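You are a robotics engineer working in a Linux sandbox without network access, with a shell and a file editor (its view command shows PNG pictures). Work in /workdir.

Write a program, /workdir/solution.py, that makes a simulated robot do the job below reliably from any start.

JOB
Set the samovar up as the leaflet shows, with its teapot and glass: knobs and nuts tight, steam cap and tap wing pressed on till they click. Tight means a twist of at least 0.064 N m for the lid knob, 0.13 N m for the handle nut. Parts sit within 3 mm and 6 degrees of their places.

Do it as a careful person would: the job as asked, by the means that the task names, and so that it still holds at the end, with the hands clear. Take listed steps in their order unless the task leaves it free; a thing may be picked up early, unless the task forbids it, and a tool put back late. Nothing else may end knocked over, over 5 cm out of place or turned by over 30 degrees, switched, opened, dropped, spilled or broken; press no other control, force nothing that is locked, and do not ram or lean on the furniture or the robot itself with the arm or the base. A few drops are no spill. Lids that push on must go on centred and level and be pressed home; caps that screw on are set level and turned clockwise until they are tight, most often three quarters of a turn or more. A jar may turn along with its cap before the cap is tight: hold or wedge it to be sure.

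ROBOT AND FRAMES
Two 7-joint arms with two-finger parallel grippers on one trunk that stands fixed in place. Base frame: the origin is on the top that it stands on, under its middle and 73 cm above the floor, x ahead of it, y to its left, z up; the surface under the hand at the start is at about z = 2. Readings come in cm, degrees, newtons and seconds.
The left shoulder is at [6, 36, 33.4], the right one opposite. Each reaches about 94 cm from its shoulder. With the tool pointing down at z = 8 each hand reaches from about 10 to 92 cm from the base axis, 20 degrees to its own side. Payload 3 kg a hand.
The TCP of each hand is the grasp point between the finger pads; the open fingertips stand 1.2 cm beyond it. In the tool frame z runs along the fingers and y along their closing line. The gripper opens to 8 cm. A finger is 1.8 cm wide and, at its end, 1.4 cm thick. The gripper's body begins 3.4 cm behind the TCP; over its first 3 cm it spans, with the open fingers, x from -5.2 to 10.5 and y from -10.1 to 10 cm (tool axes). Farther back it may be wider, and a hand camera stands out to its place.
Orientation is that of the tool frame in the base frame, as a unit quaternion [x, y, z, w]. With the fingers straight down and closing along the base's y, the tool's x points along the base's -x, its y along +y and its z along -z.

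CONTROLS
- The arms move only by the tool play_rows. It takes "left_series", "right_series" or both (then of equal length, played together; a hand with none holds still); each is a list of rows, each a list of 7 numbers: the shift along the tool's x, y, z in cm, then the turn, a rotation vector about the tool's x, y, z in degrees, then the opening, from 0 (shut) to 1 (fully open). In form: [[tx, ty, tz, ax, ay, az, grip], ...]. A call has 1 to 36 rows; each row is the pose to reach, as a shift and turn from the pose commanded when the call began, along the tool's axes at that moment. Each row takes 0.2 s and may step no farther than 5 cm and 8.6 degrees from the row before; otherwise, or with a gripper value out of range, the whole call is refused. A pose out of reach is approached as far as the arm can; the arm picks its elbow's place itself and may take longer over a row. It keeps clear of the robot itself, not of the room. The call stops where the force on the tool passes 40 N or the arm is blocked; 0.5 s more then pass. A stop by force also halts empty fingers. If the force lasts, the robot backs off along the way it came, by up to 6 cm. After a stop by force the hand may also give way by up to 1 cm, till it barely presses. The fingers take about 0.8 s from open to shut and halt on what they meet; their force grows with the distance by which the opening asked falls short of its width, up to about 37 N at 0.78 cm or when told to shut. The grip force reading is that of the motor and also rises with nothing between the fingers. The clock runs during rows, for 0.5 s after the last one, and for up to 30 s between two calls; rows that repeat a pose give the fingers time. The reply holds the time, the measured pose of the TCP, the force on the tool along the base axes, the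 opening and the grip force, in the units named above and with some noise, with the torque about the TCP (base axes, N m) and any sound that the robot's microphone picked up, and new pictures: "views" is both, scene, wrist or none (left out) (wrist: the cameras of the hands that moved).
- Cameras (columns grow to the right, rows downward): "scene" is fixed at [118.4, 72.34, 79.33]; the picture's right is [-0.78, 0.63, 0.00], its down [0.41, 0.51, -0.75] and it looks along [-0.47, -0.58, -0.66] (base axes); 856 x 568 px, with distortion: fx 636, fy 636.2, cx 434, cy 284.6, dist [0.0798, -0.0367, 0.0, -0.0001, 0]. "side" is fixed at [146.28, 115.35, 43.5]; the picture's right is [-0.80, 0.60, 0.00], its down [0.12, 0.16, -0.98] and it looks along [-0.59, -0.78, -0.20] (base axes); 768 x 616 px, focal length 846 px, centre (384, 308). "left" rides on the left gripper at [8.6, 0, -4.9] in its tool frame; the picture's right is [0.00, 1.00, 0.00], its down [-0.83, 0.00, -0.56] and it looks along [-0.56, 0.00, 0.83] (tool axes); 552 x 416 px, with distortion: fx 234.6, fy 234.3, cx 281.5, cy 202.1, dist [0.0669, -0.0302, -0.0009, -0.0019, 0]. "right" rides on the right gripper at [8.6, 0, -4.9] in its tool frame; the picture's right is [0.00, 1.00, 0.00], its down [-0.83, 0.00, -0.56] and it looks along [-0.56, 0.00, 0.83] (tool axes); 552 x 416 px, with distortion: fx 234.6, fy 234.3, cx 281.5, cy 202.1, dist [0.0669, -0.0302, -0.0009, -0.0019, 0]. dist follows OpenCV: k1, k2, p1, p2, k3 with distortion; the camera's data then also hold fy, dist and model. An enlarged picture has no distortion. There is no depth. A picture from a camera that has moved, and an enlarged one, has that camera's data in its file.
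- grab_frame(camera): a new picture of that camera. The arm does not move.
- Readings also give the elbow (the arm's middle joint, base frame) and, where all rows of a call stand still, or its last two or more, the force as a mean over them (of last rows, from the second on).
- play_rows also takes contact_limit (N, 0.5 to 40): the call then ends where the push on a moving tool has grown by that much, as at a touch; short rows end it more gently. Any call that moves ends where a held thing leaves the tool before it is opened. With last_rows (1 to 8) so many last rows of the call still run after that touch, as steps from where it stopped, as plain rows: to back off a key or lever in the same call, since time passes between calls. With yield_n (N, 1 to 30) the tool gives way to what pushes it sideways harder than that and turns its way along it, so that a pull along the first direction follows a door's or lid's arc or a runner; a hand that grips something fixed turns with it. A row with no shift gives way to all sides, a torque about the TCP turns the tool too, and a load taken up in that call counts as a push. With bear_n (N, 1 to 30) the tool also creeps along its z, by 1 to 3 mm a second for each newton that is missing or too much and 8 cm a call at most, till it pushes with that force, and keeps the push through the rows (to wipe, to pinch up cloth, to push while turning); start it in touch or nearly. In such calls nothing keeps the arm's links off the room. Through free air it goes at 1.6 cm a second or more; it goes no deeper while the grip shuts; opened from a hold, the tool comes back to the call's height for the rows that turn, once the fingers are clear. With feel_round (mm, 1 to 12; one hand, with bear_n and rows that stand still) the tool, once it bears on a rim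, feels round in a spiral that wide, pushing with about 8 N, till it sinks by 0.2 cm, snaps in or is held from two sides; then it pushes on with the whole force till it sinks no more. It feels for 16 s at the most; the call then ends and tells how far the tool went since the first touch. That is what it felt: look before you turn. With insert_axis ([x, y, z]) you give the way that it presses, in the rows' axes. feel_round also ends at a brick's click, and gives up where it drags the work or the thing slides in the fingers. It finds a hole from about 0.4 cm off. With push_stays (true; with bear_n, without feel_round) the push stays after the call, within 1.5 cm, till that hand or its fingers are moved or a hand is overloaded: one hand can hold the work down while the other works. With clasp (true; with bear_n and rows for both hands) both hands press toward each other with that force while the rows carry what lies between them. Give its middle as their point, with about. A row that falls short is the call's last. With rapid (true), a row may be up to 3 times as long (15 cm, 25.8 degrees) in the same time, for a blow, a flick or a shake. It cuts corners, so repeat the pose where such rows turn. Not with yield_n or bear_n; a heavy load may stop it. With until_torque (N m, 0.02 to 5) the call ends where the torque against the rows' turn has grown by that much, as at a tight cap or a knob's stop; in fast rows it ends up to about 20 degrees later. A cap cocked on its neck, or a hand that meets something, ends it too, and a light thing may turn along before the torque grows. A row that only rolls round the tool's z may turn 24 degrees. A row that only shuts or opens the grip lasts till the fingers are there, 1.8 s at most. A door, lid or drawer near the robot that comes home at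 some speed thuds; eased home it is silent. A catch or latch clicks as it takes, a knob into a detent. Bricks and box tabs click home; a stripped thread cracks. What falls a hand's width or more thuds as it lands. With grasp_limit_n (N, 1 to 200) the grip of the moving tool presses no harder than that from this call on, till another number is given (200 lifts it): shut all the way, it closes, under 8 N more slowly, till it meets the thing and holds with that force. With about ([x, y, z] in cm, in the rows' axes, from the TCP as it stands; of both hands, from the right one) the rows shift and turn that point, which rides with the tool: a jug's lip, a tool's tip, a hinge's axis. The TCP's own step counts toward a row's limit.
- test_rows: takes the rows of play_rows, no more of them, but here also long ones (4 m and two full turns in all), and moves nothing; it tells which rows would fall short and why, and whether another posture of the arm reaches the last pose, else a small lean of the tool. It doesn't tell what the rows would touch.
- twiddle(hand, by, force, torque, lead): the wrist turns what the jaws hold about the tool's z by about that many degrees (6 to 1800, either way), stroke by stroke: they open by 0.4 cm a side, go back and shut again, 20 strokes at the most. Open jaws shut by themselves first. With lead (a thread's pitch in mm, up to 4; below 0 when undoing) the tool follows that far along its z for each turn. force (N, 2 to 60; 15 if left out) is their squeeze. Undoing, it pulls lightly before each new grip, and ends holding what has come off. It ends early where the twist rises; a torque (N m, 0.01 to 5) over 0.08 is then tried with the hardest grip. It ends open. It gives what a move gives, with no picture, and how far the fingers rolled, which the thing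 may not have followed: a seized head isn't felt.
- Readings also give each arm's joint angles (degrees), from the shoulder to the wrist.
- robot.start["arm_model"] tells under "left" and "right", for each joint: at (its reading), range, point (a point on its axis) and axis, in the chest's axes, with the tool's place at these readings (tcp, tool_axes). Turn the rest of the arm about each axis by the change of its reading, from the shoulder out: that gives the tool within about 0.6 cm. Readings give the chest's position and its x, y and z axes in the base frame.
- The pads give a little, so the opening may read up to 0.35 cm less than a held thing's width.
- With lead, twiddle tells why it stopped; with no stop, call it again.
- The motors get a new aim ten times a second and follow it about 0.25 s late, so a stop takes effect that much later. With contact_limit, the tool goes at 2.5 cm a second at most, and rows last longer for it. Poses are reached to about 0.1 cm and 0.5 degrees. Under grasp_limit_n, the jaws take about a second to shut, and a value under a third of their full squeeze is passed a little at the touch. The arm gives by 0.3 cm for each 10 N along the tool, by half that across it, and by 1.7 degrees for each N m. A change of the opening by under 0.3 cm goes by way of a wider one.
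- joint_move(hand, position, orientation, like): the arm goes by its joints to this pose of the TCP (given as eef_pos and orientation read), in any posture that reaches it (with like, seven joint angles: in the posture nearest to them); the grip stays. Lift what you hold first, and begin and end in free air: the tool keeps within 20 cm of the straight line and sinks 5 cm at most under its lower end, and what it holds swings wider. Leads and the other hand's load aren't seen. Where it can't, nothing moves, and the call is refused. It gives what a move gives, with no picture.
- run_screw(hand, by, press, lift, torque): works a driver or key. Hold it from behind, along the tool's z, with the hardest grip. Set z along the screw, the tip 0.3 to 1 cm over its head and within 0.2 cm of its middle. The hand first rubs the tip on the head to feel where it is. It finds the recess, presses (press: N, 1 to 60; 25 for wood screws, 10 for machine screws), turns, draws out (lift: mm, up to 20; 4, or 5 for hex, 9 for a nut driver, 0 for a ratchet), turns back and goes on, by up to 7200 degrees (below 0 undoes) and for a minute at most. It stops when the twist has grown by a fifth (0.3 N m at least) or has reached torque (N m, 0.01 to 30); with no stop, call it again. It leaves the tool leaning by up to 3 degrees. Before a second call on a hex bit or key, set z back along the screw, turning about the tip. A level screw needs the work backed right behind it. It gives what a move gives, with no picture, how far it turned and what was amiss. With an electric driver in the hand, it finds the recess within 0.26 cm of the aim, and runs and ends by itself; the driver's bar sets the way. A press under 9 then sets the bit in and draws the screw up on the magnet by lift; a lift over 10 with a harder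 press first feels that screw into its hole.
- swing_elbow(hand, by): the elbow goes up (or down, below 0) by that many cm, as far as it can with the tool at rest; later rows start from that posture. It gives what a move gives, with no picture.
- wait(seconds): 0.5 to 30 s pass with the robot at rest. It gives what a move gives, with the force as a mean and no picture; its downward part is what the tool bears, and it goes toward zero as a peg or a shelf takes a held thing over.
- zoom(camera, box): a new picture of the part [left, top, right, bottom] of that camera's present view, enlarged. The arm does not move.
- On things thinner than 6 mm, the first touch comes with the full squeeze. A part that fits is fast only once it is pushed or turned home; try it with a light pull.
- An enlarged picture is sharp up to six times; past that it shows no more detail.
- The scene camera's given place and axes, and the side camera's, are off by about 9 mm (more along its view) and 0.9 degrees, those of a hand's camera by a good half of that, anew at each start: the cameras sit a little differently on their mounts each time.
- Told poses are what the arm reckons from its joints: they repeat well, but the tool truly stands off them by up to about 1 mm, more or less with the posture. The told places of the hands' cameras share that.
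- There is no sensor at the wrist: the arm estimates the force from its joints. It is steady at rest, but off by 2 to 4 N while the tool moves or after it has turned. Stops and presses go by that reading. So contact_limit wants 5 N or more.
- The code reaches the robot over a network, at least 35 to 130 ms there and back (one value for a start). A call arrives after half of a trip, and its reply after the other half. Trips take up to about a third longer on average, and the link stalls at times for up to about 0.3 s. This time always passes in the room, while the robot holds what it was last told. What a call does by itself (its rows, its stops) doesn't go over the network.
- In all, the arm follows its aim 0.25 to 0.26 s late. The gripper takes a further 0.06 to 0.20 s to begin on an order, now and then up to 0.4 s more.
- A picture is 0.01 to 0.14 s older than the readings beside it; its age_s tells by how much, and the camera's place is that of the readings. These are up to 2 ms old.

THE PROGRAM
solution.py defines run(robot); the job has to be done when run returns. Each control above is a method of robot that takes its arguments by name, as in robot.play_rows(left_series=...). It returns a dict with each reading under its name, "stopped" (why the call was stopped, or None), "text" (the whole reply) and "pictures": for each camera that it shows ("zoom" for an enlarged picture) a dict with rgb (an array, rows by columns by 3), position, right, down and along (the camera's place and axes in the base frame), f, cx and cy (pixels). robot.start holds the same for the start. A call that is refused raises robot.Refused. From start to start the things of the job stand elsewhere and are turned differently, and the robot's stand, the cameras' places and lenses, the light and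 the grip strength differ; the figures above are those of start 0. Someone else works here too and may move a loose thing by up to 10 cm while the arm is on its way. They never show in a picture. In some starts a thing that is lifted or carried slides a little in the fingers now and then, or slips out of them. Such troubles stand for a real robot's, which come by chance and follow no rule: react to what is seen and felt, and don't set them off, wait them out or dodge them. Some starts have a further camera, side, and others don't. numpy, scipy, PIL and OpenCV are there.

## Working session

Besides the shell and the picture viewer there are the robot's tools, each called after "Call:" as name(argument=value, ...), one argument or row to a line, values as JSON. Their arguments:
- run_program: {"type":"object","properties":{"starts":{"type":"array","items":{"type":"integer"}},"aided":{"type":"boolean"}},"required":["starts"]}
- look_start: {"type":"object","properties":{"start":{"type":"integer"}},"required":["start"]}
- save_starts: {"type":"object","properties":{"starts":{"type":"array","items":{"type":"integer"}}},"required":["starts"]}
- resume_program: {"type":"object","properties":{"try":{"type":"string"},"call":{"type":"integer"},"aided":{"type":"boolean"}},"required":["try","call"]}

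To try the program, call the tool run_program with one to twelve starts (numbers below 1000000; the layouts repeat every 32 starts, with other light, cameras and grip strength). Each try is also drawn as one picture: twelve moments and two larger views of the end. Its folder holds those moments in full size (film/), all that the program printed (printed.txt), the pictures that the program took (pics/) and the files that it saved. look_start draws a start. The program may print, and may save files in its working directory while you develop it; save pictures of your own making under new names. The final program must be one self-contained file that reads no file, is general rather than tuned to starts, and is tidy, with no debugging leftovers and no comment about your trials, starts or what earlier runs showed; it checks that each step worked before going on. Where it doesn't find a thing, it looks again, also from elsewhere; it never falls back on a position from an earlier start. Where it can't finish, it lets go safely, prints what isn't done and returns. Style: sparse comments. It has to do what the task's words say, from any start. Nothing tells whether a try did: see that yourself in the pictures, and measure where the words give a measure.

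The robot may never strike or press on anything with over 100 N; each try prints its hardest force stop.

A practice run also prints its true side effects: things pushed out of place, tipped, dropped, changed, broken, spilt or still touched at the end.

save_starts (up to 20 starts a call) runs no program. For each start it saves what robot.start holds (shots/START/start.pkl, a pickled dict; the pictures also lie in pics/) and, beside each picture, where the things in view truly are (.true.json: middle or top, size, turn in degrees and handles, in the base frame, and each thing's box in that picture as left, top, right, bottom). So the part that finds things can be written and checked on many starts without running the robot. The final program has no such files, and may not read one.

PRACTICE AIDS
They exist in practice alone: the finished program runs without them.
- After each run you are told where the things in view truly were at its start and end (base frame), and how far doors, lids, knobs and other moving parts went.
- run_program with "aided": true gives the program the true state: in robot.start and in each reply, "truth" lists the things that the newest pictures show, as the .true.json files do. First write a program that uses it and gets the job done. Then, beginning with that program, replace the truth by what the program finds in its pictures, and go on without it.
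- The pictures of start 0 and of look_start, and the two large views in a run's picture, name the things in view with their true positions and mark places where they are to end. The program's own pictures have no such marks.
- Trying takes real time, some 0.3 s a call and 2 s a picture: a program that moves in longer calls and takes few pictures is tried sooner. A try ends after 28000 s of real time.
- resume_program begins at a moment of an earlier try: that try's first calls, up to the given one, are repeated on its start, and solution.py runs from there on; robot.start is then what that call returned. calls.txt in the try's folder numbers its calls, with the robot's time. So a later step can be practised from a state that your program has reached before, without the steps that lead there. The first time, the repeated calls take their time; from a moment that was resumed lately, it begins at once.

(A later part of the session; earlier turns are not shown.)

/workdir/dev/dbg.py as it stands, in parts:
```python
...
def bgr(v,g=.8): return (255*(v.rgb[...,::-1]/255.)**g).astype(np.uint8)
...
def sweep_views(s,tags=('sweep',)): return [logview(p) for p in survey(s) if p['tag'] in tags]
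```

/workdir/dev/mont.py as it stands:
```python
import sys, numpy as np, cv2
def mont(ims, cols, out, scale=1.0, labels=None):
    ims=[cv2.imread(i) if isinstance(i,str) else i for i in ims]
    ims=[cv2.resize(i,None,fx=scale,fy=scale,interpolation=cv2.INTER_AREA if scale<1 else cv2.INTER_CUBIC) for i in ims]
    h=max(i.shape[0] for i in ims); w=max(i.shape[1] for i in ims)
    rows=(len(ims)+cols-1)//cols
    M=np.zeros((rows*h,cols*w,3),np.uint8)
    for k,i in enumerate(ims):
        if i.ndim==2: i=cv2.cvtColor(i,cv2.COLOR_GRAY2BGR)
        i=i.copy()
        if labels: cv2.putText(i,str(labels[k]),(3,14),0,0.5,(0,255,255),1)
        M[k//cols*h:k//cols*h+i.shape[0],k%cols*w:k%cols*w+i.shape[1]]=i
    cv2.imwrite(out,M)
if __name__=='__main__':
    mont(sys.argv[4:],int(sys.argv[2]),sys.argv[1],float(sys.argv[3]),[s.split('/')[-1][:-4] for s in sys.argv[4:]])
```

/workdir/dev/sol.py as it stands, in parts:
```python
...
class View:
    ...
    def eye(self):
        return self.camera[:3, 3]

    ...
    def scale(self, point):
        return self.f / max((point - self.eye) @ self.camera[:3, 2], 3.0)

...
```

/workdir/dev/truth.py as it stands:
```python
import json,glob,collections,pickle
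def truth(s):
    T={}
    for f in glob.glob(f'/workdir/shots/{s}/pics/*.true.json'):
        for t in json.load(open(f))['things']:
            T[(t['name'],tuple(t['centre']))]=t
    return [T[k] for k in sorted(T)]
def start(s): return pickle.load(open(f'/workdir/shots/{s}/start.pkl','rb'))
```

```bash
cd /workdir && cat src/f_arm.py src/g_scene.py
```

```text
# ---------------------------------------------------------------- one arm with its hand and camera

class Trouble(Exception):
    """A step did not work out."""


class Arm:
    def __init__(self, robot, hand):
        self.robot, self.hand, self.readings = robot, hand, dict(robot.start)
        self.chain = Chain(hand, robot.start)
        self.side = 1 if hand == "left" else -1
        self.lens = robot.start["pictures"][hand]
        self.mount = inv(self.tool) @ told_camera(self.lens)
        self.opening = self.gap
        self.load, self.hold = None, None

    def read(self, name):
        return np.array(self.readings[f"{self.hand}_{name}"], float)

    @property
    def tool(self):
        return pose(Rotation.from_quat(self.read("orientation")).as_matrix(), self.read("eef_pos"))

    @property
    def gap(self):
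        return float(self.read("finger_gap"))

    @property
    def force(self):
        return self.read("wrist_force")

    def call(self, control, **arguments):
        try:
            reply = getattr(self.robot, control)(**arguments)
        except self.robot.Refused as refusal:
            raise Trouble(f"{control} was refused: {refusal}")
        self.readings.update(reply)
        return reply

    def play(self, poses, **options):
        """Goes through the poses, a row each."""
        origin = self.tool
        for first in range(0, len(poses), 36):
            chunk = np.array(poses[first:first + 36])
            steps = inv(origin) @ chunk
            rows = np.c_[steps[:, :3, 3], rotvec(steps[:, :3, :3]), np.full(len(chunk), np.clip(self.opening / 8, 0, 1))]
            reply = self.call("play_rows", **{f"{self.hand}_series": rows.round(4).tolist()}, **options)
            origin = chunk[-1]
            if reply["stopped"]:
                break
        return reply

    def move(self, *goals, step=3.0, **options):
        rows = paced([self.tool, *goals], step)
        return self.play([*rows, rows[-1]], **options)

    def jaws(self, opening, squeeze=200):
        self.opening = opening
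        return self.play([self.tool], grasp_limit_n=squeeze)

    def frames(self, tool, points):
        """Which of the points the camera has in its picture, above the fingers."""
        x, y, z = apply(inv(tool @ self.mount), points).T
        return (np.abs(x) < 1.05 * z) & (y > -0.8 * z) & (y < 0.3 * z)

    def picture(self, points, margin):
        """An enlarged picture that frames the points."""
        lens, size = self.lens, np.array(self.lens["rgb"].shape[1::-1], float)
        points = (np.reshape(points, (-1, 1, 3)) + margin * np.r_[np.eye(3), -np.eye(3)]).reshape(-1, 3)
        rays = apply(inv(self.tool @ self.mount), points)
        rays = np.clip(rays[:, :2] / np.maximum(rays[:, 2:], 0.1), -1.2, 1.2)
        bulge = np.polyval([*lens["dist"][1::-1], 1], dot(rays, rays))
        uv = np.clip(rays * bulge[:, None] * lens["f"] + [lens["cx"], lens["cy"]], 0, size)
        half = size / 2 * np.clip(((np.ptp(uv, axis=0) + 8) / size).max(), 1 / 6, 1)
        middle = np.clip((uv.min(0) + uv.max(0)) / 2, half, size - half)
        if half[0] > 0.45 * size[0]:
            return self.call("grab_frame", camera=self.hand)["pictures"][self.hand]
        return self.call("zoom", camera=self.hand, box=np.r_[middle - half, middle + half].round(2).tolist())["pictures"]["zoom"]

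    def view(self, points, margin=0.5):
        view = View(self.picture(points, margin), self.tool @ self.mount)
        view.fingers = fingers(self.tool, self.gap)
        return view

    def calibrate(self):
        """Finds how the camera sits on its mount from how it sees the fingers."""
        support = 0.0
        for opening, spread in ((8.0, 1.1), (8.0, 0.3), (3.0, 0.0)):
            if abs(self.gap - opening) > 0.1:
                self.jaws(opening)
            pair = fingers(np.eye(4), self.gap)
            clouds = [apply(self.tool @ place, FINGER.cloud) for _, place in pair]
            pictures = [self.picture(clouds, 9)] if spread > 1 else [self.picture(cloud, 0.2 + spread) for cloud in clouds]
            views = [View(picture, self.mount) for picture in pictures]
            starts = pose(p=np.unique(spread * grid(*[[-1, 0, 1]] * 3), axis=0))
            seen, _ = best_of(fit(pair, T, views, freedom(0.1 + spread / 3), 0.2 + spread * 0.7, rounds=2) for T in starts)
            seen, support = fit(pair, seen, views, freedom(0.15, 0.5), 0.3)
            self.mount = inv(seen) @ self.mount
        return support > 0.42


def between(a, b, t):
    turn = Rotation.from_rotvec(np.multiply.outer(t, rotvec(a[:3, :3].T @ b[:3, :3])), degrees=True)
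    return pose(a[:3, :3] @ turn.as_matrix(), a[:3, 3] + np.multiply.outer(t, b[:3, 3] - a[:3, 3]))


def paced(poses, step, turn=8.2):
    """Rows along a chain of poses that start and end gently."""
    poses = np.array(poses)
    legs = inv(poses[:-1]) @ poses[1:]
    lengths = np.maximum(norm(legs[:, :3, 3]) / step, norm(rotvec(legs[:, :3, :3])) / turn) + 1e-6
    ends = np.cumsum(lengths)
    weights = np.r_[0.5, np.ones(int(ends[-1])), 0.5]
    marks = np.cumsum(weights) / weights.sum() * ends[-1]
    legs = np.minimum(np.searchsorted(ends, marks), len(ends) - 1)
    return [between(poses[i], poses[i + 1], 1 - (ends[i] - s) / lengths[i]) for i, s in zip(legs, marks)]


def backed(tool, distance):
    return tool @ pose(p=(0, 0, -distance))
# ---------------------------------------------------------------- what stands where

TABLE, MAT = 2.0, 2.8
CORNERS = grid([0, 1], [0, 1], [0, 1])


class Thing:
    def __init__(self, name, T):
        self.name, self.shape, self.T = name, SHAPES[name], T
        self.fitted = False

    @property
    def middle(self):
        return apply(self.T, self.shape.middle)

    @property
    def cloud(self):
        return apply(self.T, self.shape.cloud)

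    @property
    def tilt(self):
        return angle(self.T[:3, 2], UP)


class Scene:
    def __init__(self):
        self.things, self.mats, self.clutter = [], [], np.zeros((0, 3))

    def ground(self, P):
        height = np.full(np.shape(P)[:-1], TABLE)
        for low, high in self.mats:
            height[((P[..., :2] > low) & (P[..., :2] < high)).all(-1)] = MAT
        return height

    def others(self, *but):
        return [(t.shape, t.T) for t in self.things if t not in but]

    def obstacles(self, *but):
        borders = [along_line([(x0, y0, MAT), (x1, y0, MAT), (x1, y1, MAT), (x0, y1, MAT), (x0, y0, MAT)], 0.4)[0]
                   for (x0, y0), (x1, y1) in self.mats]
        return Obstacles(self, np.vstack([self.clutter, *borders, *[t.cloud for t in self.things if t not in but]]))


def hand_boxes(gap, sweep=0.0):
    """The hand as boxes in the tool's axes (low corners, high corners), drawn out backwards by sweep."""
    g = gap / 2
    finger = [(0.9, g, g + 1.45, -0.65, 1.2), (1, g + 0.8, g + 2.1, -1.5, -0.65), (1, g + 1.15, g + 2.6, -3.4, -1.5)]
    boxes = [(-x, min(s * y0, s * y1), z0, x, max(s * y0, s * y1), z1) for x, y0, y1, z0, z1 in finger for s in (1, -1)]
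    boxes += [(-2.1, -10.1, -5, 2.1, 10.1, -3.4), (-3, -10.1, -11, 3, 10.1, -5), (-5.2, -1.7, -8.1, 0, 1.7, -4.4),
              (7.6, -1.3, -8.3, 10.2, 1.3, -4.9), (0, -1.3, -10, 11, 1.3, -6), (-4.5, -4.5, -16, 4.5, 8.8, -11)]
    return np.array(boxes)[:, :3] - UP * sweep, np.array(boxes)[:, 3:]


def box_gap(P, boxes):
    low, high = boxes
    return norm(np.maximum(np.maximum(low - P[:, None], P[:, None] - high), 0)).min(initial=5.0)


class Obstacles:
    def __init__(self, scene, points):
        self.scene, self.points, self.tree = scene, points, cKDTree(points)
        order = np.argsort(-points[:, 2])
        self.tops = points[order[np.unique(np.round(points[order, :2] / 0.8), axis=0, return_index=True)[1]]]

    def above_ground(self, tools, boxes):
        low, high = boxes
        corners = (low[:, None] + CORNERS * (high - low)[:, None]).reshape(-1, 3)
        P = corners @ tools[..., :3, :3].swapaxes(-1, -2) + tools[..., None, :3, 3]
        return (P[..., 2] - self.scene.ground(P)).min(-1)

    def hand_gap(self, tool, boxes):
        P = apply(inv(tool), self.points)
        return box_gap(P[((P > boxes[0].min(0) - 1.5) & (P < boxes[1].max(0) + 1.5)).all(1)], boxes)

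    def arm_gap(self, arm, q):
        centres, radii = arm.chain.spheres(q)
        return min((self.tree.query(centres, distance_upper_bound=10)[0] - radii).min(), (centres[:, 2] - radii).min() - MAT)

    def rise(self, T, boxes, margin):
        """How far boxes at T must go up to pass over everything."""
        P = self.tops[norm(self.tops[:, :2] - T[:2, 3]) < 19]
        P, down = apply(inv(T), P)[:, None], -T[2, :3] + 1e-9
        t0, t1 = (boxes[0] - margin - P) / down, (boxes[1] + margin - P) / down
        enter, leave = np.minimum(t0, t1).max(-1), np.maximum(t0, t1).min(-1)
        return leave[enter < leave].max(initial=margin - self.above_ground(T, boxes))
```

```bash
cd /workdir && cat src/h_plan.py src/j_cell.py dev/build.py dev/dbg.py
```

```text
# ---------------------------------------------------------------- routes and grasps

def attitude(arm, tool):
    """A tool pose as position, turn about the upright (within the wrist's range) and lean."""
    lean = align(-UP, tool[:3, 2])
    middle = heading(tool[:3, 3] - 20 * tool[:3, 2] - arm.chain.shoulder) - 45 * arm.side
    turn = heading((lean.T @ tool[:3, :3] @ DOWN)[:, 0])
    return np.r_[tool[:3, 3], middle + wrap(turn - middle), rotvec(lean)]


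def from_attitude(a):
    return pose(Rotation.from_rotvec(a[..., 4:], degrees=True).as_matrix() @ rot("z", a[..., 3]) @ DOWN, a[..., :3])


def route(arm, start, goal, obstacles):
    """Poses that take the hand and its load to the goal, over whatever stands between."""
    a, b = attitude(arm, start), attitude(arm, goal)
    t = np.linspace(0, 1, 2 + int(max(norm(b[:2] - a[:2]) / 2, norm(b[3:] - a[3:]) / 12)))
    boxes = hand_boxes(max(arm.gap, arm.opening))
    inward = unit((arm.chain.shoulder - (a[:3] + b[:3]) / 2) * [1, 1, 0])
    options = []
    for margin, bow, extra in ((2.5, 0, 0), (2.5, 8, 0), (2.5, 0, 7), (2, 18, 0), (2, 12, 10), (1, 0, 0), (1, 8, 16), (1, -8, 0)):
        way = a + t[:, None] * (b - a)
        way[:, :3] += np.sin(np.pi * t)[:, None] * (bow * inward + extra * UP)
        tools = from_attitude(way)
        rises = np.array([obstacles.rise(T, boxes, margin) for T in tools])
        if arm.load:
            rises = np.maximum(rises, [obstacles.rise(T @ arm.hold, (arm.load.shape.low[None], arm.load.shape.high[None]), margin) for T in tools])
        floor = np.maximum(way[:, 2] + rises, way[:, 2] if extra or not arm.load else min(a[2], b[2]))
        floor = np.r_[a[2], floor, b[2]]
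        way[:, 2] = np.minimum(np.maximum.accumulate(floor), np.maximum.accumulate(floor[::-1])[::-1])[1:-1]
        path = [start, *from_attitude(way), goal]
        q, cost = arm.chain.solve(np.array(paced(path, 5, 20)))
        fine = np.isfinite(cost)
        gaps = np.array([obstacles.arm_gap(arm, angles) for angles in q[fine]] or [0])
        fault = 0.1 * (~fine).sum() + max(0, min(2.0, gaps[0] - 0.2, gaps[-1] - 0.2) - gaps.min())
        options.append((fault, len(options), path))
        if fault == 0:
            break
    return min(options)[2]


# For each part: its width between the pads, the heights on its axis that may be held, each with how far that
# point lies beyond the TCP, and the squeeze.
HOLDS = {
    "tube": (3.8, [(13.5, 0.3), (14, 0.7)], 200),
    "lid": (4.8, [(2.3, 0.55)], 200),
    "cap": (1.7, [(0.8, 0.6), (0.95, 0.9), (1.1, 1.05)], 200),
    "knob": (1.9, [(1.6, 0.6), (1.6, 0.9)], 200),
    "grip": (2.34, [(2, 0.3), (2.2, 0.7)], 200),
    "nut": (1.86, [(0.9, 0.55), (0.95, 0.9)], 200),
    "spindle": (1.9, [(2.9, 0.6), (2.8, 0.9)], 200),
    "wing": (1.9, [(0.8, 0.6), (0.95, 0.9)], 200),
    "crown": (5.8, [(3.35, 0.3), (3.35, 0.7)], 200),
    "teapot": (5.2, [(6.55, 0.7)], 200),
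    "strainer": (5.2, [(4.22, 0.65)], 200),
    "potlid": (1.4, [(2.35, 0.45)], 200),
    "holder": (4.24, [(2.4, 0.3), (2.6, 0.7)], 200),
    "glass": (4.4, [(7, 0.3), (7, 0.7)], 20),
}
PLATE = (0.5, [(2.3, 0.2), (2.5, 0.6)], 200)


class Grasp:
    def __init__(self, tool, width, squeeze, cost):
        self.tool, self.width, self.squeeze, self.cost = tool, width, squeeze, cost
        self.opening = min(width + 1.4, 8.0)


def grasps(name, pitches):
    """Tool poses in the part's frame that close across its axis, leaning from it by each of the pitches."""
    found = []
    kinds = [(HOLDS[name], range(0, 360, 10), 0.0)]
    if name == "wing":
        kinds = [(PLATE, (90, 270), 0.0), (HOLDS[name], range(0, 360, 10), 1.5)]
    for (width, holds, squeeze), turns, penalty in kinds:
        for (k, (height, depth)), turn, pitch in itertools.product(enumerate(holds), turns, pitches):
            tool = backed(pose(rot("z", turn) @ DOWN @ rot("y", pitch), UP * height), depth)
            found.append(Grasp(tool, width, squeeze, penalty + 0.3 * k + abs(pitch) / 25))
    return found


class Planner:
    """Picks the arm, the grasp and the goal that leave the most room for moving one thing."""

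    def __init__(self, scene, arms, thing):
        self.scene, self.arms, self.thing = scene, arms, thing
        self.obstacles = scene.obstacles(thing)
        self.known = {}

    def cost(self, arm, T, grasp, opening):
        tool = T @ grasp.tool
        key = arm.hand, opening, (tool.round(2) + 0).tobytes()
            self.known[key] = self.judge(arm, tool, T[:3, 3], opening)

    def judge(self, arm, tool, foot, opening):
        boxes = hand_boxes(opening, 6)
        if self.obstacles.above_ground(tool, boxes) < 0.07:
            return np.inf
        gap = self.obstacles.hand_gap(tool, boxes)
        if gap < 0.1:
            return np.inf
        q, strain = arm.chain.solve(np.array([tool, backed(tool, 5)]))
        if not np.isfinite(strain).all():
            return np.inf
        room = self.obstacles.arm_gap(arm, q[0])
        if room < 0.3:
            return np.inf
        return strain.max() + 0.4 / min(gap, 1.5) + 2 / min(room, 4)

    def fits(self, grasp):
        return box_gap(apply(inv(grasp.tool), self.thing.shape.cloud), hand_boxes(grasp.width + 0.5, 6)) > 0.08

    def best(self, choices, goals, extra=None):
        """The cheapest (cost, arm, grasp, goal), or None."""
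        best = (np.inf,)
        choices = [g for g in choices if self.obstacles.above_ground(self.thing.T @ g.tool, hand_boxes(g.opening)) > 0.07]
        if not choices:
            return None
        tools = self.thing.T @ np.array([g.tool for g in choices])
        ranked = [(grasp.cost + strain + abs(attitude(arm, tool)[3] - attitude(arm, arm.tool)[3]) / 900, arm, grasp)
                  for arm in self.arms for grasp, tool, strain in zip(choices, tools, arm.chain.solve(tools)[1]) if np.isfinite(strain)]
        for least, arm, grasp in sorted(ranked, key=lambda r: r[0]):
            if least + 1.6 > best[0]:
                break
            taking = least + self.cost(arm, self.thing.T, grasp, grasp.opening)
            if taking + 0.8 > best[0] or not np.isfinite(taking) or not self.fits(grasp):
                continue
            turn = attitude(arm, self.thing.T @ grasp.tool)[3]
            for goal in goals:
                total = taking + self.cost(arm, goal, grasp, grasp.width + 0.8)
                if total < best[0]:
                    total += abs(attitude(arm, goal @ grasp.tool)[3] - turn) / 900 + (extra(arm, goal @ grasp.tool) if extra else 0)
                    if total < best[0]:
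                        best = total, arm, grasp, goal
        return best if len(best) > 1 else None
# ---------------------------------------------------------------- moving about and looking

WORKTOP = np.array([[42.0, -58.0], [92.0, 58.0]])


class Cell:
    """Both arms at the table."""

    def __init__(self, robot):
        self.arms = [Arm(robot, hand) for hand in HANDS]
        self.scene = Scene()

    def travel(self, arm, goal):
        reply = arm.move(*route(arm, arm.tool, goal, self.scene.obstacles(arm.load))[1:], step=4.8)
        if reply["stopped"]:
            raise Trouble(f"the {arm.hand} arm was stopped on its way: {reply['stopped']}")

    def park(self, arm):
        rest = pose(DOWN, (42, 7 + 49 * arm.side, 42))
        if norm(arm.tool[:3, 3] - rest[:3, 3]) > 2:
            self.travel(arm, rest)

    def go(self, arm, goal):
        self.park(self.arms[arm is self.arms[0]])
        self.travel(arm, goal)

    def station(self, eye, points):
        """Brings a hand's camera to the eye point, facing the points. Gives that arm, or None."""
        obstacles, options = self.scene.obstacles(), []
        for arm in self.arms:
            tools = []
            for turn, slant in itertools.product(range(0, 360, 15), (10, 18, 26, 34)):
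                R = rot("z", turn) @ DOWN
                R = align(R @ rot("y", -slant) @ UP, unit(points - eye).mean(0)) @ R
                tools.append(pose(R, eye - R @ arm.mount[:3, 3]))
            for tool, q, strain in zip(tools, *arm.chain.solve(np.array(tools))):
                change = attitude(arm, tool) - attitude(arm, arm.tool)
                effort = strain + angle(tool[:3, 2], -UP) / 30 + abs(change[3]) / 400 + norm(change[:3]) / 150
                options.append((effort - arm.side * eye[1] / 25 - 6 * arm.frames(tool, points).mean(), arm, tool, q))
        for cost, arm, tool, q in sorted(options, key=lambda o: o[0]):
            if np.isfinite(cost) and obstacles.rise(tool, hand_boxes(arm.gap), 2) <= 0 and obstacles.arm_gap(arm, q) > 2:
                self.go(arm, tool)
                return arm
        return None

    def sweep(self):
        """Pictures of the whole worktop, each patch from several sides."""
        size = np.ptp(WORKTOP, axis=0) / [2, 4]
        square = grid([0, 0.5, 1], [0, 0.5, 1])
        patches = [np.c_[WORKTOP[0] + (cell + square) * size, np.full(9, TABLE + 1)] for cell in grid(range(2), range(4))]
        views = []
        for side, (x, y, z) in itertools.product((-1, 1), [(42, 15, 47), (76, 15, 44), (76, 40, 44), (42, 40, 47)]):
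            near = [patch for patch in patches if abs(patch[:, 1].mean() - y * side) < 33]
            arm = self.station(np.array([x, y * side, z]), np.vstack(near))
            views += [arm.view(patch) for patch in near if arm]
        return views
import glob
def source(): return '\n\n'.join(open(f).read() for f in sorted(glob.glob('/workdir/src/*.py')))
if __name__=='__main__':
    open('/workdir/dev/sol.py','w').write(source())
import sys,pickle,glob,time; sys.path.insert(0,'/workdir/dev')
import build; exec(compile(build.source(),'/workdir/dev/sol.py','exec')); open('/workdir/dev/sol.py','w').write(build.source())
from mont import mont
from truth import truth,start
np.set_printoptions(precision=3,suppress=True,linewidth=170)
def draw(view,things,k=2,spacing=4,crop=None,gamma=.7):
    im=cv2.resize((255*(view.rgb[...,::-1]/255.)**gamma).astype(np.uint8),None,fx=k,fy=k,interpolation=cv2.INTER_CUBIC)
    U=[]
    for m in things:
        P,D=sight(view,*m,[o for o in things if o is not m],spacing)
        uv=(view.project(P)+.5)*k-.5; U.append(uv)
        for u in uv: cv2.circle(im,(int(u[0]*16),int(u[1]*16)),10,(0,255,0),-1,cv2.LINE_AA,4)
    if crop is not None and len(U[0]):
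        a=np.maximum(U[0].min(0)-crop,0).astype(int); b=(U[0].max(0)+crop).astype(int); im=im[a[1]:b[1],a[0]:b[0]]
    return im
def delta(v): return pose(Rotation.from_rotvec(v[3:],degrees=True).as_matrix(),v[:3])
def vec(T): return np.r_[T[:3,3],rotvec(T[:3,:3])]
def plane(v,O,ex,ez,xr,zr,ppc,grid=True):
    from prof import rect
    R=v.camera; p=dict(rgb=v.rgb,position=v.eye,right=R[:3,0],down=R[:3,1],along=R[:3,2],f=v.f,cx=v.centre[0],cy=v.centre[1])
    return rect(p,np.array(O,float),np.array(ex,float),np.array(ez,float),xr,zr,ppc,grid)
def logview(p):
    v=View(p,p['camera']); v.fingers=[(FINGER,f) for f in p['fingers']]; v.things=[(SHAPES[n],T) for n,T in p['things']]; v.tag=p['tag']+' '+' '.join(n for n,T in p['things']); return v
def loadlog(run): return pickle.load(open(glob.glob('/workdir/runs/%03d_*/log.pkl'%int(run))[0],'rb'))
_lv=logview
def logview(p):
    if 'png' in p: p=dict(p,rgb=cv2.imdecode(p['png'],1))
    return _lv(p)
def survey(s): return pickle.load(open([f for f in sorted(glob.glob('/workdir/runs/*_start%d/log.pkl'%s)) if 14<=int(f.split('/')[-2][:3])<=18][-1],'rb'))
def bgr(v,g=.8): return (255*(v.rgb[...,::-1]/255.)**g).astype(np.uint8)
SV=[2,3,4,7,9,10,15,16,22,24,27,29]
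def sweep_views(s,tags=('sweep',)): return [logview(p) for p in survey(s) if p['tag'] in tags]
```

```bash
cd /workdir && cat dev/exp1.py solution.py dev/truth.py dev/mont.py dev/m10.py; ls shots/0 shots/0/pics; cat shots/0/pics/*scene*.true.json | head -c 3000
```

```text
# manipulation experiments on known positions
import sys,pickle,time,os; sys.path.insert(0,'/workdir/dev')
import build; open('/workdir/dev/sol.py','w').write(build.source())
from sol import *
from truth import truth
np.set_printoptions(precision=2,suppress=True,linewidth=170)
NAMES={'fire tube':'tube','glass holder':'holder','handle grip':'grip','handle nut':'nut','lid knob':'knob','samovar body':'body','samovar crown':'crown','samovar lid':'lid','small teapot':'teapot','small teapot lid':'potlid','tap spindle':'spindle','tea strainer':'strainer','waisted tea glass':'glass'}
def from_truth(t):
    n=NAMES[t['name']]; yaw=t['yaw']-(90 if n in('body','lid') else 0); c=np.array(t['centre']); c[2]=t['foot_top_z'][0]
    c-=level(yaw)*{'body':5,'holder':1.05}.get(n,0); return Thing(n,pose(rot('z',yaw),c))
def vec(T): return np.r_[T[:3,3],rotvec(T[:3,:3])]
def scene0():
    S=Scene(); S.things=[from_truth(t) for t in truth(0)]+[Thing('cap',pose(p=(81.2,7.1,2))),Thing('wing',pose(rot('z',0),(87.5,8.8,2)))]
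    S.mats=[((52,-35),(85,-14)),((53,23),(85,45))]
    return S
LOG=[]
def note(v,tag,things): LOG.append(dict(rgb=v.rgb,f=v.f,cx=v.centre[0]+.5,cy=v.centre[1]+.5,camera=v.camera,fingers=[f[1] for f in v.fingers],tag=tag,things=[(t.name,t.T.copy()) for t in things]))
class X:
    def __init__(s,robot):
        s.S=scene0(); s.arms=[Arm(robot,h) for h in HANDS]
    def get(s,n,fitted=False): return [t for t in s.S.things if t.name==n and (t.fitted==fitted or n=='body')][0]
    def go(s,arm,goal):
        for o in s.arms:
            park=pose(rot('z',0)@DOWN,(48,50,40) if o.side>0 else (42,-36,38))
            if o is not arm and norm(o.tool[:3,3]-park[:3,3])>3: o.move(*route(o,o.tool,park,s.S.obstacles())[1:],step=4.8)
        r=arm.move(*route(arm,arm.tool,goal,s.S.obstacles(arm.load))[1:],step=4.8)
        if r['stopped'] or norm(arm.tool[:3,3]-goal[:3,3])>.15: print('  go',r['stopped'],vec(inv(goal)@arm.tool))
    def pick(s,arm,t,g):
        arm.opening=g.opening; tool=t.T@g.tool
        up=max(3.5,(apply(inv(g.tool),t.shape.cloud)[:,2].min()*-1)+3)
        hover=backed(tool,up); aside=backed(tool,up+2)@pose(p=(-4,0,0))
        if not np.isfinite(arm.chain.solve(aside)[1]): aside=backed(tool,up+6)
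        s.go(arm,aside); v1=arm.view(t.cloud,1); arm.move(hover); v2=arm.view(t.cloud,.7)
        yaw=3 if t.name in('lid','teapot','holder') else 25 if t.name=='wing' else 0
        T,sup=fit(alone(t.shape),t.T,[v1,v2],freedom([.15,.15,.08],[0,0,yaw]),.5,s.S.others(t))
        print(' pick',t.name,arm.hand,'d',vec(inv(t.T)@T),'z',T[2,3].round(3),'sup',round(sup,2)); t.T=T
        for v in(v1,v2): note(v,'pick',[t])
        r=arm.move(backed(t.T@g.tool,up-.5),t.T@g.tool,step=1.2); f0=arm.force; e=vec(inv(t.T@g.tool)@arm.tool)
        arm.jaws(0,g.squeeze); arm.load,arm.hold=t,inv(arm.tool)@t.T
        print('  err',e,'gap',arm.gap,'f',f0,arm.force,r['stopped'],'q',arm.read('joint angles').round(0))
        arm.move(shifted(arm.tool,UP*2.5),step=1); s.inhand(arm)
    def inhand(s,arm):
        t=arm.load; t.T=arm.tool@arm.hold; v=arm.view(t.cloud,.4)
        T,sup=fit(alone(t.shape),t.T,[v],freedom([.1,.1,.1],[1.5,1.5,2 if t.name in('lid','teapot','holder','wing') else 0],arm.tool[:3,:3]),.3,s.S.others(t))
        H=inv(arm.tool)@T; print('  inhand',H[:3,3],'was',arm.hold[:3,3],'axis',np.degrees(H[:2,2]),np.degrees(arm.hold[:2,2]),'sup',round(sup,2),'gap',arm.gap,'f',arm.force)
        t.T=T; note(v,'hand',[t]); return H
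    def hover(s,arm,g,base,off,goal,over,size,aside):
        t=arm.load; spin=inv(base.T@off)@goal
        hover=shifted(goal,UP*over)@inv(arm.hold); side=unit(hover[:3,0]*[1,1,0])
        feat=lambda: apply(base.T@off,size[1]*UP+size[0]*level(np.arange(0,360,30.)))
        vs=[]
        for k,P in enumerate((shifted(hover,-side*aside+UP*1.5),shifted(hover,-side*max(aside-5,0)))):
            s.go(arm,P) if k==0 else arm.move(P)
            t.T=arm.tool@arm.hold; v=arm.view(feat(),1); v.fingers.append((t.shape,t.T)); vs.append(v)
        T,sup=fit(alone(base.shape),base.T,vs,freedom([.15,.15,.1],[0,0,1 if base.name in('body','lid') else 0]),.4,s.S.others(base,t))
        print('  base',base.name,vec(inv(base.T@off)@T@off),'z',T[2,3].round(3),'sup',round(sup,2)); base.T=T
        for v in vs: v.fingers.pop(); note(v,'base',[base,t])
        H=s.inhand(arm); d=H[:3,3]-arm.hold[:3,3]; ray=unit(apply(H,t.shape.middle)-arm.mount[:3,3]); arm.hold=shifted(H,-ray*dot(d,ray))
        seat=base.T@off@spin; arm.move(shifted(seat,UP*over)@inv(arm.hold)); return seat
    def down(s,arm,seat,entry,beyond=.3,limit=6,step=.2):
        arm.move(shifted(seat,UP*(entry+.5))@inv(arm.hold),step=1.5); f0=arm.force
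        print('  at',vec(inv(seat)@arm.tool@arm.hold))
        r=arm.move(shifted(seat,-UP*beyond)@inv(arm.hold),step=step,contact_limit=limit)
        s.rep(arm,seat,r,f0); return r
    def rep(s,arm,seat,r,f0=0):
        print('  ->',vec(inv(seat)@arm.tool@arm.hold),'f',arm.force-f0,'gap',arm.gap,'t',r['clock'],'|',extra_text(r))
    def release(s,arm,g,seat,up=5):
        t=arm.load; arm.jaws(g.width+.8); arm.load=None; t.T=seat; arm.move(backed(arm.tool,up),step=2); s.check(arm,t)
    def check(s,arm,t):
        v=arm.view(t.cloud,.6); T,sup=fit(alone(t.shape),t.T,[v],freedom([.05,.05,.3],[1,1,2 if t.name in('lid','teapot','holder','wing') else 0]),.6,s.S.others(t))
        print('  check',t.name,vec(inv(t.T)@T),round(sup,2)); t.T=pose(rot('z',heading(T[:3,0])),T[:3,3]); note(v,'check',[t])
    def stage(s,t,spot):
        goals=pose(rot('z',np.arange(0,360,10.)),spot); c,arm,g,goal=Planner(s.S,s.arms,t).best(grasps(t.name,range(-45,46,5)),goals)
        s.pick(arm,t,g); s.go(arm,shifted(goal,UP*2.5)@inv(arm.hold)); s.down(arm,goal,0,.05); s.release(arm,g,goal)
    def bring(s,name,base,off,over,size,aside,pitches=range(-40,41,5),extra=None):
        t=s.get(name); base=s.get(base,True); n={'lid':1,'teapot':1,'holder':1,'wing':2}.get(name,36)
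        for k in range(2):
            t0=time.time(); goals=base.T@off@pose(rot('z',np.arange(n)*360/n))
            P=Planner(s.S,s.arms,t); feat=apply(base.T@off,(size[1]+.3)*UP+.3*size[0]*level(np.arange(0,360,90.)))
            def extra(arm,tool):
                eye=(shifted(tool,UP*over)@arm.mount)[:3,3]; hid=np.zeros(len(feat),bool)
                for o in s.S.things:
                    if o.fitted or o.name=='body': hid|=o.shape.hides(apply(inv(o.T),feat),apply(inv(o.T),eye))
                c=2*hid.mean()
                if name in('knob','nut'): c+=200/max(np.ptp(s.swing(arm,tool,P.obstacles)),1)
                return c
            plan=P.best(grasps(name,pitches),goals,extra); print(name,'plan',plan and round(plan[0],2),round(time.time()-t0,1))
            if plan: break
            s.stage(t,(52,-17,2) if 0 else (44,-17,2))
        c,arm,g,goal=plan; s.pick(arm,t,g); seat=s.hover(arm,g,base,off,goal,over,size,aside); t.fitted=True
        return t,arm,g,seat,base.T@off
    def swing(s,arm,tool,O):
        a=np.arange(-180,181,5.); Ts=tool@pose(rot('z',a)); q,c=arm.chain.solve(Ts); B=hand_boxes(2.95); out=[]
        for d in(-1,1):
            i=36
            while 0<i<72 and c[i+d]<c[36]+.4 and abs(q[i+d]-q[i]).max()<60 and O.hand_gap(Ts[i+d],B)>.3: i+=d
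            out.append(a[i])
        return out
    def screw(s,t,arm,g,seat,free,torque,lead):
        r=arm.play([arm.tool]*3,bear_n=4); s.rep(arm,seat,r)
        T0=arm.tool; lo,hi=s.swing(arm,shifted(T0,-UP*.3),s.S.obstacles(t)); print('  swing',lo,hi)
        def tr(r): print('     ',[(q['centre'],q['yaw']) for q in arm.call('grab_frame',camera=arm.hand)['truth'] if NAMES[q['name']]==t.name and norm(q['centre']-seat[:3,3])<3])
        tr(0); at=0; done=0; h=arm.hand
        for k in range(30):
            if done+hi-at>free: break
            sink=done/360*lead/10; rows=[]; O=inv(arm.tool)
            def row(a,gap): D=O@T0@pose(rot('z',a),UP*sink); return [*D[:3,3],*rotvec(D[:3,:3]),gap/8]
            def roll(a,b,gap): n=int(abs(b-a)/23.5)+1; return [row(a+(b-a)*min(i,n)/n,gap) for i in range(n+2)]
            rows=[row(at,arm.gap if k else 0)]+roll(at,hi,g.width-.25)+roll(hi,lo,g.width+.7); done+=hi-at; at=lo
            r=arm.call('play_rows',**{h+'_series':np.round(rows,4).tolist()})
            if k%4==0: s.rep(arm,seat,r); print('     done',done); tr(r)
        print('     done',done); tr(r)
        for k in range(20):
            arm.opening=2.6; arm.move(T0@pose(rot('z',(lo+hi)/2),UP*sink),T0@pose(rot('z',lo),UP*sink)) if k else 0
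            r=arm.call('twiddle',hand=h,by=hi-lo,force=20,torque=torque,lead=lead); s.rep(arm,seat,r); tr(r); done+=r['fingers rolled']; sink=done/360*lead/10
            if r['stopped']: break
def session(robot,f,name):
    if robot.start['clock']>0:
        x=pickle.load(open('/workdir/dev/state_%s.pkl'%name[0],'rb'))
        for a in x.arms: a.robot=robot; a.readings.update(robot.start)
        for t in x.S.things: t.shape=SHAPES[t.name]
    else: x=X(robot)
    try: f(x)
    finally:
        x.arms[0].call('wait',seconds=.5)
        for a in x.arms: a.robot=None
        pickle.dump(x,open('/workdir/dev/state_%s.pkl'%name[1],'wb')); pickle.dump(LOG,open('log.pkl','wb'))
def extra_text(r): return ' '.join(l for l in r['text'].split('\n') if not l.startswith(('clock','left_','right_','chest','right joints','left joints','stops so'))).replace('the commanded pose now lies on the row\'s line, as far along as the tool got','')[:500]
import sys; sys.path.insert(0,'/workdir/dev')
from exp1 import *
def run(robot):
    t0=time.time(); c=Cell(robot); c.scene.clutter=grid([50,60,70],[-10,0,10],[19.])
    orig=Arm.picture
    def pic(arm,P,m):
        p=orig(arm,P,m); q={k:v for k,v in p.items() if k!='rgb'}
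        LOG.append(dict(q,png=cv2.imencode('.png',p['rgb'])[1],camera=arm.tool@arm.mount,tool=arm.tool,hand=arm.hand,gap=arm.gap,fingers=[f[1] for f in fingers(arm.tool,arm.gap)],tag=tag,things=[])); return p
    Arm.picture=pic
    tag='cal'
    for a in c.arms:
        m=a.mount; print(a.calibrate(),vec(a.mount@inv(m))[:3],end=' ')
    st=Cell.station
    def station(self,eye,target):
        nonlocal tag
        arm=st(self,eye,target)
        if arm and eye[0]>60: tag='full'; arm.view(target,40)
        if not arm: print('no station',eye)
        tag='sweep'; return arm
    Cell.station=station
    try: c.sweep()
    finally: pickle.dump(LOG,open('log.pkl','wb')); print(len(LOG),round(t0%10000),round(time.time()-t0))
import json,glob,collections,pickle
def truth(s):
    T={}
    for f in glob.glob(f'/workdir/shots/{s}/pics/*.true.json'):
        for t in json.load(open(f))['things']:
            T[(t['name'],tuple(t['centre']))]=t
    return [T[k] for k in sorted(T)]
def start(s): return pickle.load(open(f'/workdir/shots/{s}/start.pkl','rb'))
import sys, numpy as np, cv2
def mont(ims, cols, out, scale=1.0, labels=None):
    ims=[cv2.imread(i) if isinstance(i,str) else i for i in ims]
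    ims=[cv2.resize(i,None,fx=scale,fy=scale,interpolation=cv2.INTER_AREA if scale<1 else cv2.INTER_CUBIC) for i in ims]
    h=max(i.shape[0] for i in ims); w=max(i.shape[1] for i in ims)
    rows=(len(ims)+cols-1)//cols
    M=np.zeros((rows*h,cols*w,3),np.uint8)
    for k,i in enumerate(ims):
        if i.ndim==2: i=cv2.cvtColor(i,cv2.COLOR_GRAY2BGR)
        i=i.copy()
        if labels: cv2.putText(i,str(labels[k]),(3,14),0,0.5,(0,255,255),1)
        M[k//cols*h:k//cols*h+i.shape[0],k%cols*w:k%cols*w+i.shape[1]]=i
    cv2.imwrite(out,M)
if __name__=='__main__':
    mont(sys.argv[4:],int(sys.argv[2]),sys.argv[1],float(sys.argv[3]),[s.split('/')[-1][:-4] for s in sys.argv[4:]])
from dbg import *
import warnings; warnings.simplefilter('ignore')
ims=[]; R=[]
xs,ys=np.arange(22,96,.16),np.arange(-62,70,.16); P=grid(xs,ys,[2.6]).reshape(len(xs),len(ys),3)
for s in SV:
    V=sweep_views(s,('sweep','full')); C=np.nanmedian([v.colours(P) for v in V],0); R.append(C)
for C in R[:2]: ims.append(np.clip(np.exp(np.nan_to_num(C)*.8)*3.2,0,255).astype(np.uint8)[...,::-1])
C=np.nanmedian(R,0); ims.append(np.clip(np.exp(np.nan_to_num(C)*.8)*3.2,0,255).astype(np.uint8)[...,::-1])
ims.append(np.clip(np.nan_to_num(R[0]@[1,-2,1])*150+100,0,255).astype(np.uint8))
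mont(ims,2,'../v/a.png')
shots/0:
pics
start.pkl

shots/0/pics:
000_left.json
000_left.png
000_left.true.json
000_right.json
000_right.png
000_right.true.json
000_scene.json
000_scene.png
000_scene.true.json
000_side.json
000_side.png
000_side.true.json
{"time_s": 0.0, "things": [{"name": "samovar body", "centre": [56.9, 7.1, 10.4], "size": [22.4, 26.0, 16.8], "yaw": 84.0, "tilt": 0, "foot_top_z": [2.0, 18.8], "box": [390, 170, 552, 335]}, {"name": "fire tube", "centre": [67.2, -39.7, 9.5], "size": [3.8, 3.8, 15.0], "yaw": 12.0, "tilt": 0, "foot_top_z": [2.0, 17.0], "box": [276, 126, 304, 197]}, {"name": "samovar lid", "centre": [58.8, -25.2, 4.2], "size": [12.0, 11.7, 2.8], "yaw": 107.0, "tilt": 0, "foot_top_z": [2.8, 5.6], "box": [335, 185, 393, 219]}, {"name": "handle grip", "centre": [73.2, -17.0, 4.8], "size": [2.2, 2.2, 4.0], "yaw": 94.0, "tilt": 0, "foot_top_z": [2.8, 6.8], "box": [319, 231, 332, 253]}, {"name": "handle grip", "centre": [49.9, -11.7, 4.0], "size": [2.2, 2.2, 4.0], "yaw": -42.0, "tilt": 0, "foot_top_z": [2.0, 6.0], "box": [431, 203, 442, 224]}, {"name": "samovar crown", "centre": [83.1, 28.4, 4.7], "size": [5.8, 5.8, 3.8], "yaw": -75.0, "tilt": 0, "foot_top_z": [2.8, 6.6], "box": [412, 394, 453, 441]}, {"name": "tap spindle", "centre": [73.9, 5.6, 4.1], "size": [1.9, 1.9, 4.1], "yaw": 99.0, "tilt": 0, "foot_top_z": [2.0, 6.1], "box": [386, 300, 397, 319]}, {"name": "small teapot", "centre": [61.9, 43.0, 6.3], "size": [13.4, 8.0, 7.0], "yaw": 2.0, "tilt": 0, "foot_top_z": [2.8, 9.8], "box": [580, 366, 644, 431]}, {"name": "tea strainer", "centre": [46.7, 30.9, 4.2], "size": [5.2, 5.2, 4.4], "yaw": -178.0, "tilt": 0, "foot_top_z": [2.0, 6.4], "box": [596, 299, 629, 336]}, {"name": "small teapot lid", "centre": [81.2, 16.9, 3.6], "size": [5.0, 5.0, 3.1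], "yaw": -163.0, "tilt": 0, "foot_top_z": [2.0, 5.1], "box": [380, 360, 412, 385]}, {"name": "glass holder", "centre": [85.7, 41.0, 4.6], "size": [6.4, 4.3, 3.5], "yaw": 4.0, "tilt": 0, "foot_top_z": [2.8, 6.4], "box": [460, 466, 500, 509]}, {"name": "waisted tea glass", "centre": [73.9, 35.2, 6.4], "size": [4.4, 4.4, 7.2], "yaw": -166.0, "tilt": 0, "foot_top_z": [2.8, 10.0], "box": [498, 380, 530, 434]}, {"name": "lid knob", "centre": [83.4, -9.5, 3.2], "size": [1.9, 1.9, 2.4], "yaw": -57.0, "tilt": 0, "foot_top_z": [2.0, 4.4], "box": [293, 282, 305, 297]}, {"name": "handle nut", "centre": [85.9, -38.5, 2.9], "size": [1.9, 1.9, 1.8], "yaw": 165.0, "tilt": 0, "foot_top_z": [2.0, 3.8], "box": [212, 217, 222, 229]}, {"name": "lid knob", "centre": [82.4, -28.0, 4.0], "size": [1.9, 1.9, 2.4], "yaw": 68.0, "tilt": 0, "foot_top_z": [2.8, 5.2], "box": [250, 229, 261, 243]}, {"name": "handle nut", "centre": [78.3, -2.3, 2.9], "size": [1.9, 1.9, 1.8], "yaw": -45.0, "tilt": 0, "foot_top_z": [2.0, 3.8], "box": [340, 295, 352, 308]}]}
```

View /workdir/start0/pics/000_scene.png

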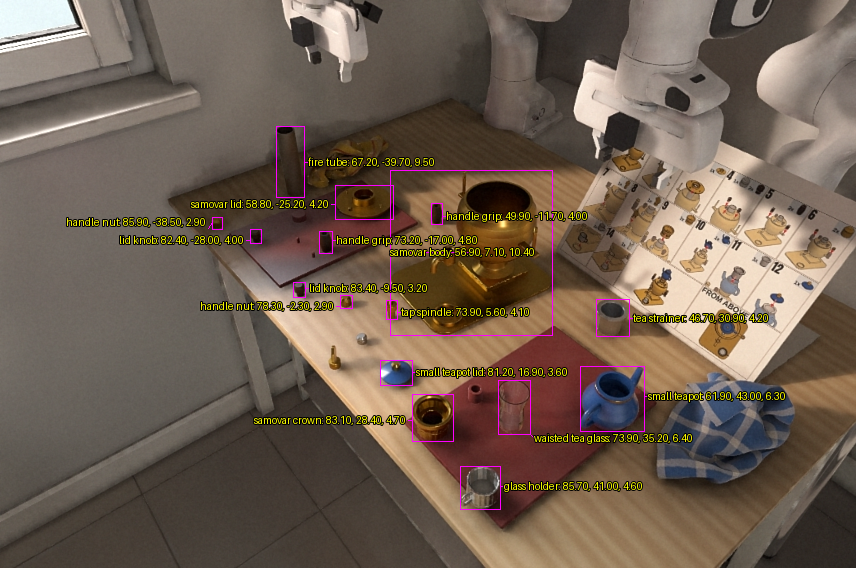

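```bash
cd /workdir/dev && cat > m11.py <<'E'
from dbg import *
s=int(sys.argv[1]); V=sweep_views(s)
print(len(V),[round(v.scale(np.array([*(v.eye+v.camera[:3,2]*((2-v.eye[2])/v.camera[2,2]))])),1) for v in V])
mont([bgr(v) for v in V[:20]],4,'../v/a.png',.85,list(range(20)))
mont([bgr(v) for v in V[20:]],4,'../v/b.png',.85,list(range(20,40)))
for t in truth(s): print(t['name'],t['centre'],t['yaw'],t['tilt'],t['foot_top_z'])
E
python m11.py 24
```

```text
40 [np.float64(10.5), np.float64(10.7), np.float64(10.7), np.float64(13.7), np.float64(15.6), np.float64(13.9), np.float64(13.1), np.float64(14.9), np.float64(13.3), np.float64(13.8), np.float64(10.7), np.float64(13.3), np.float64(8.5), np.float64(12.9), np.float64(8.4), np.float64(8.6), np.float64(9.4), np.float64(10.1), np.float64(14.2), np.float64(15.1), np.float64(10.6), np.float64(10.8), np.float64(10.7), np.float64(14.0), np.float64(15.7), np.float64(13.8), np.float64(13.4), np.float64(15.0), np.float64(13.2), np.float64(13.7), np.float64(10.8), np.float64(13.2), np.float64(13.0), np.float64(8.6), np.float64(8.5), np.float64(8.4), np.float64(10.1), np.float64(9.4), np.float64(15.1), np.float64(14.1)]
fire tube [66.8, -16.6, 10.3] 80.0 0 [2.8, 17.8]
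glass holder [85.5, 46.5, 4.2] 10.0 15 [1.8, 6.6]
handle grip [48.4, -7.1, 4.0] 114.0 0 [2.0, 6.0]
handle grip [65.1, -37.1, 3.0] -15.0 90 [1.6, 4.5]
handle nut [67.0, -30.5, 3.7] -105.0 0 [2.8, 4.6]
handle nut [74.4, -9.3, 2.9] -117.0 0 [2.0, 3.8]
lid knob [55.6, 4.8, 3.2] -128.0 0 [2.0, 4.4]
lid knob [73.8, -39.7, 3.2] -40.0 0 [2.0, 4.4]
samovar body [74.9, 6.5, 10.4] 88.0 0 [2.0, 18.8]
samovar crown [48.9, 26.6, 3.9] 65.0 0 [2.0, 5.8]
samovar lid [53.1, -20.7, 4.2] 133.0 9 [1.5, 6.8]
small teapot [62.8, 42.7, 6.3] 1.0 0 [2.8, 9.8]
small teapot lid [73.5, 34.5, 4.4] -90.0 0 [2.8, 5.9]
tap spindle [54.2, 10.2, 4.1] -95.0 0 [2.0, 6.1]
tea strainer [67.3, 24.3, 5.0] 61.0 0 [2.8, 7.2]
waisted tea glass [60.9, 18.3, 4.0] 173.0 87 [0.9, 7.0]
```

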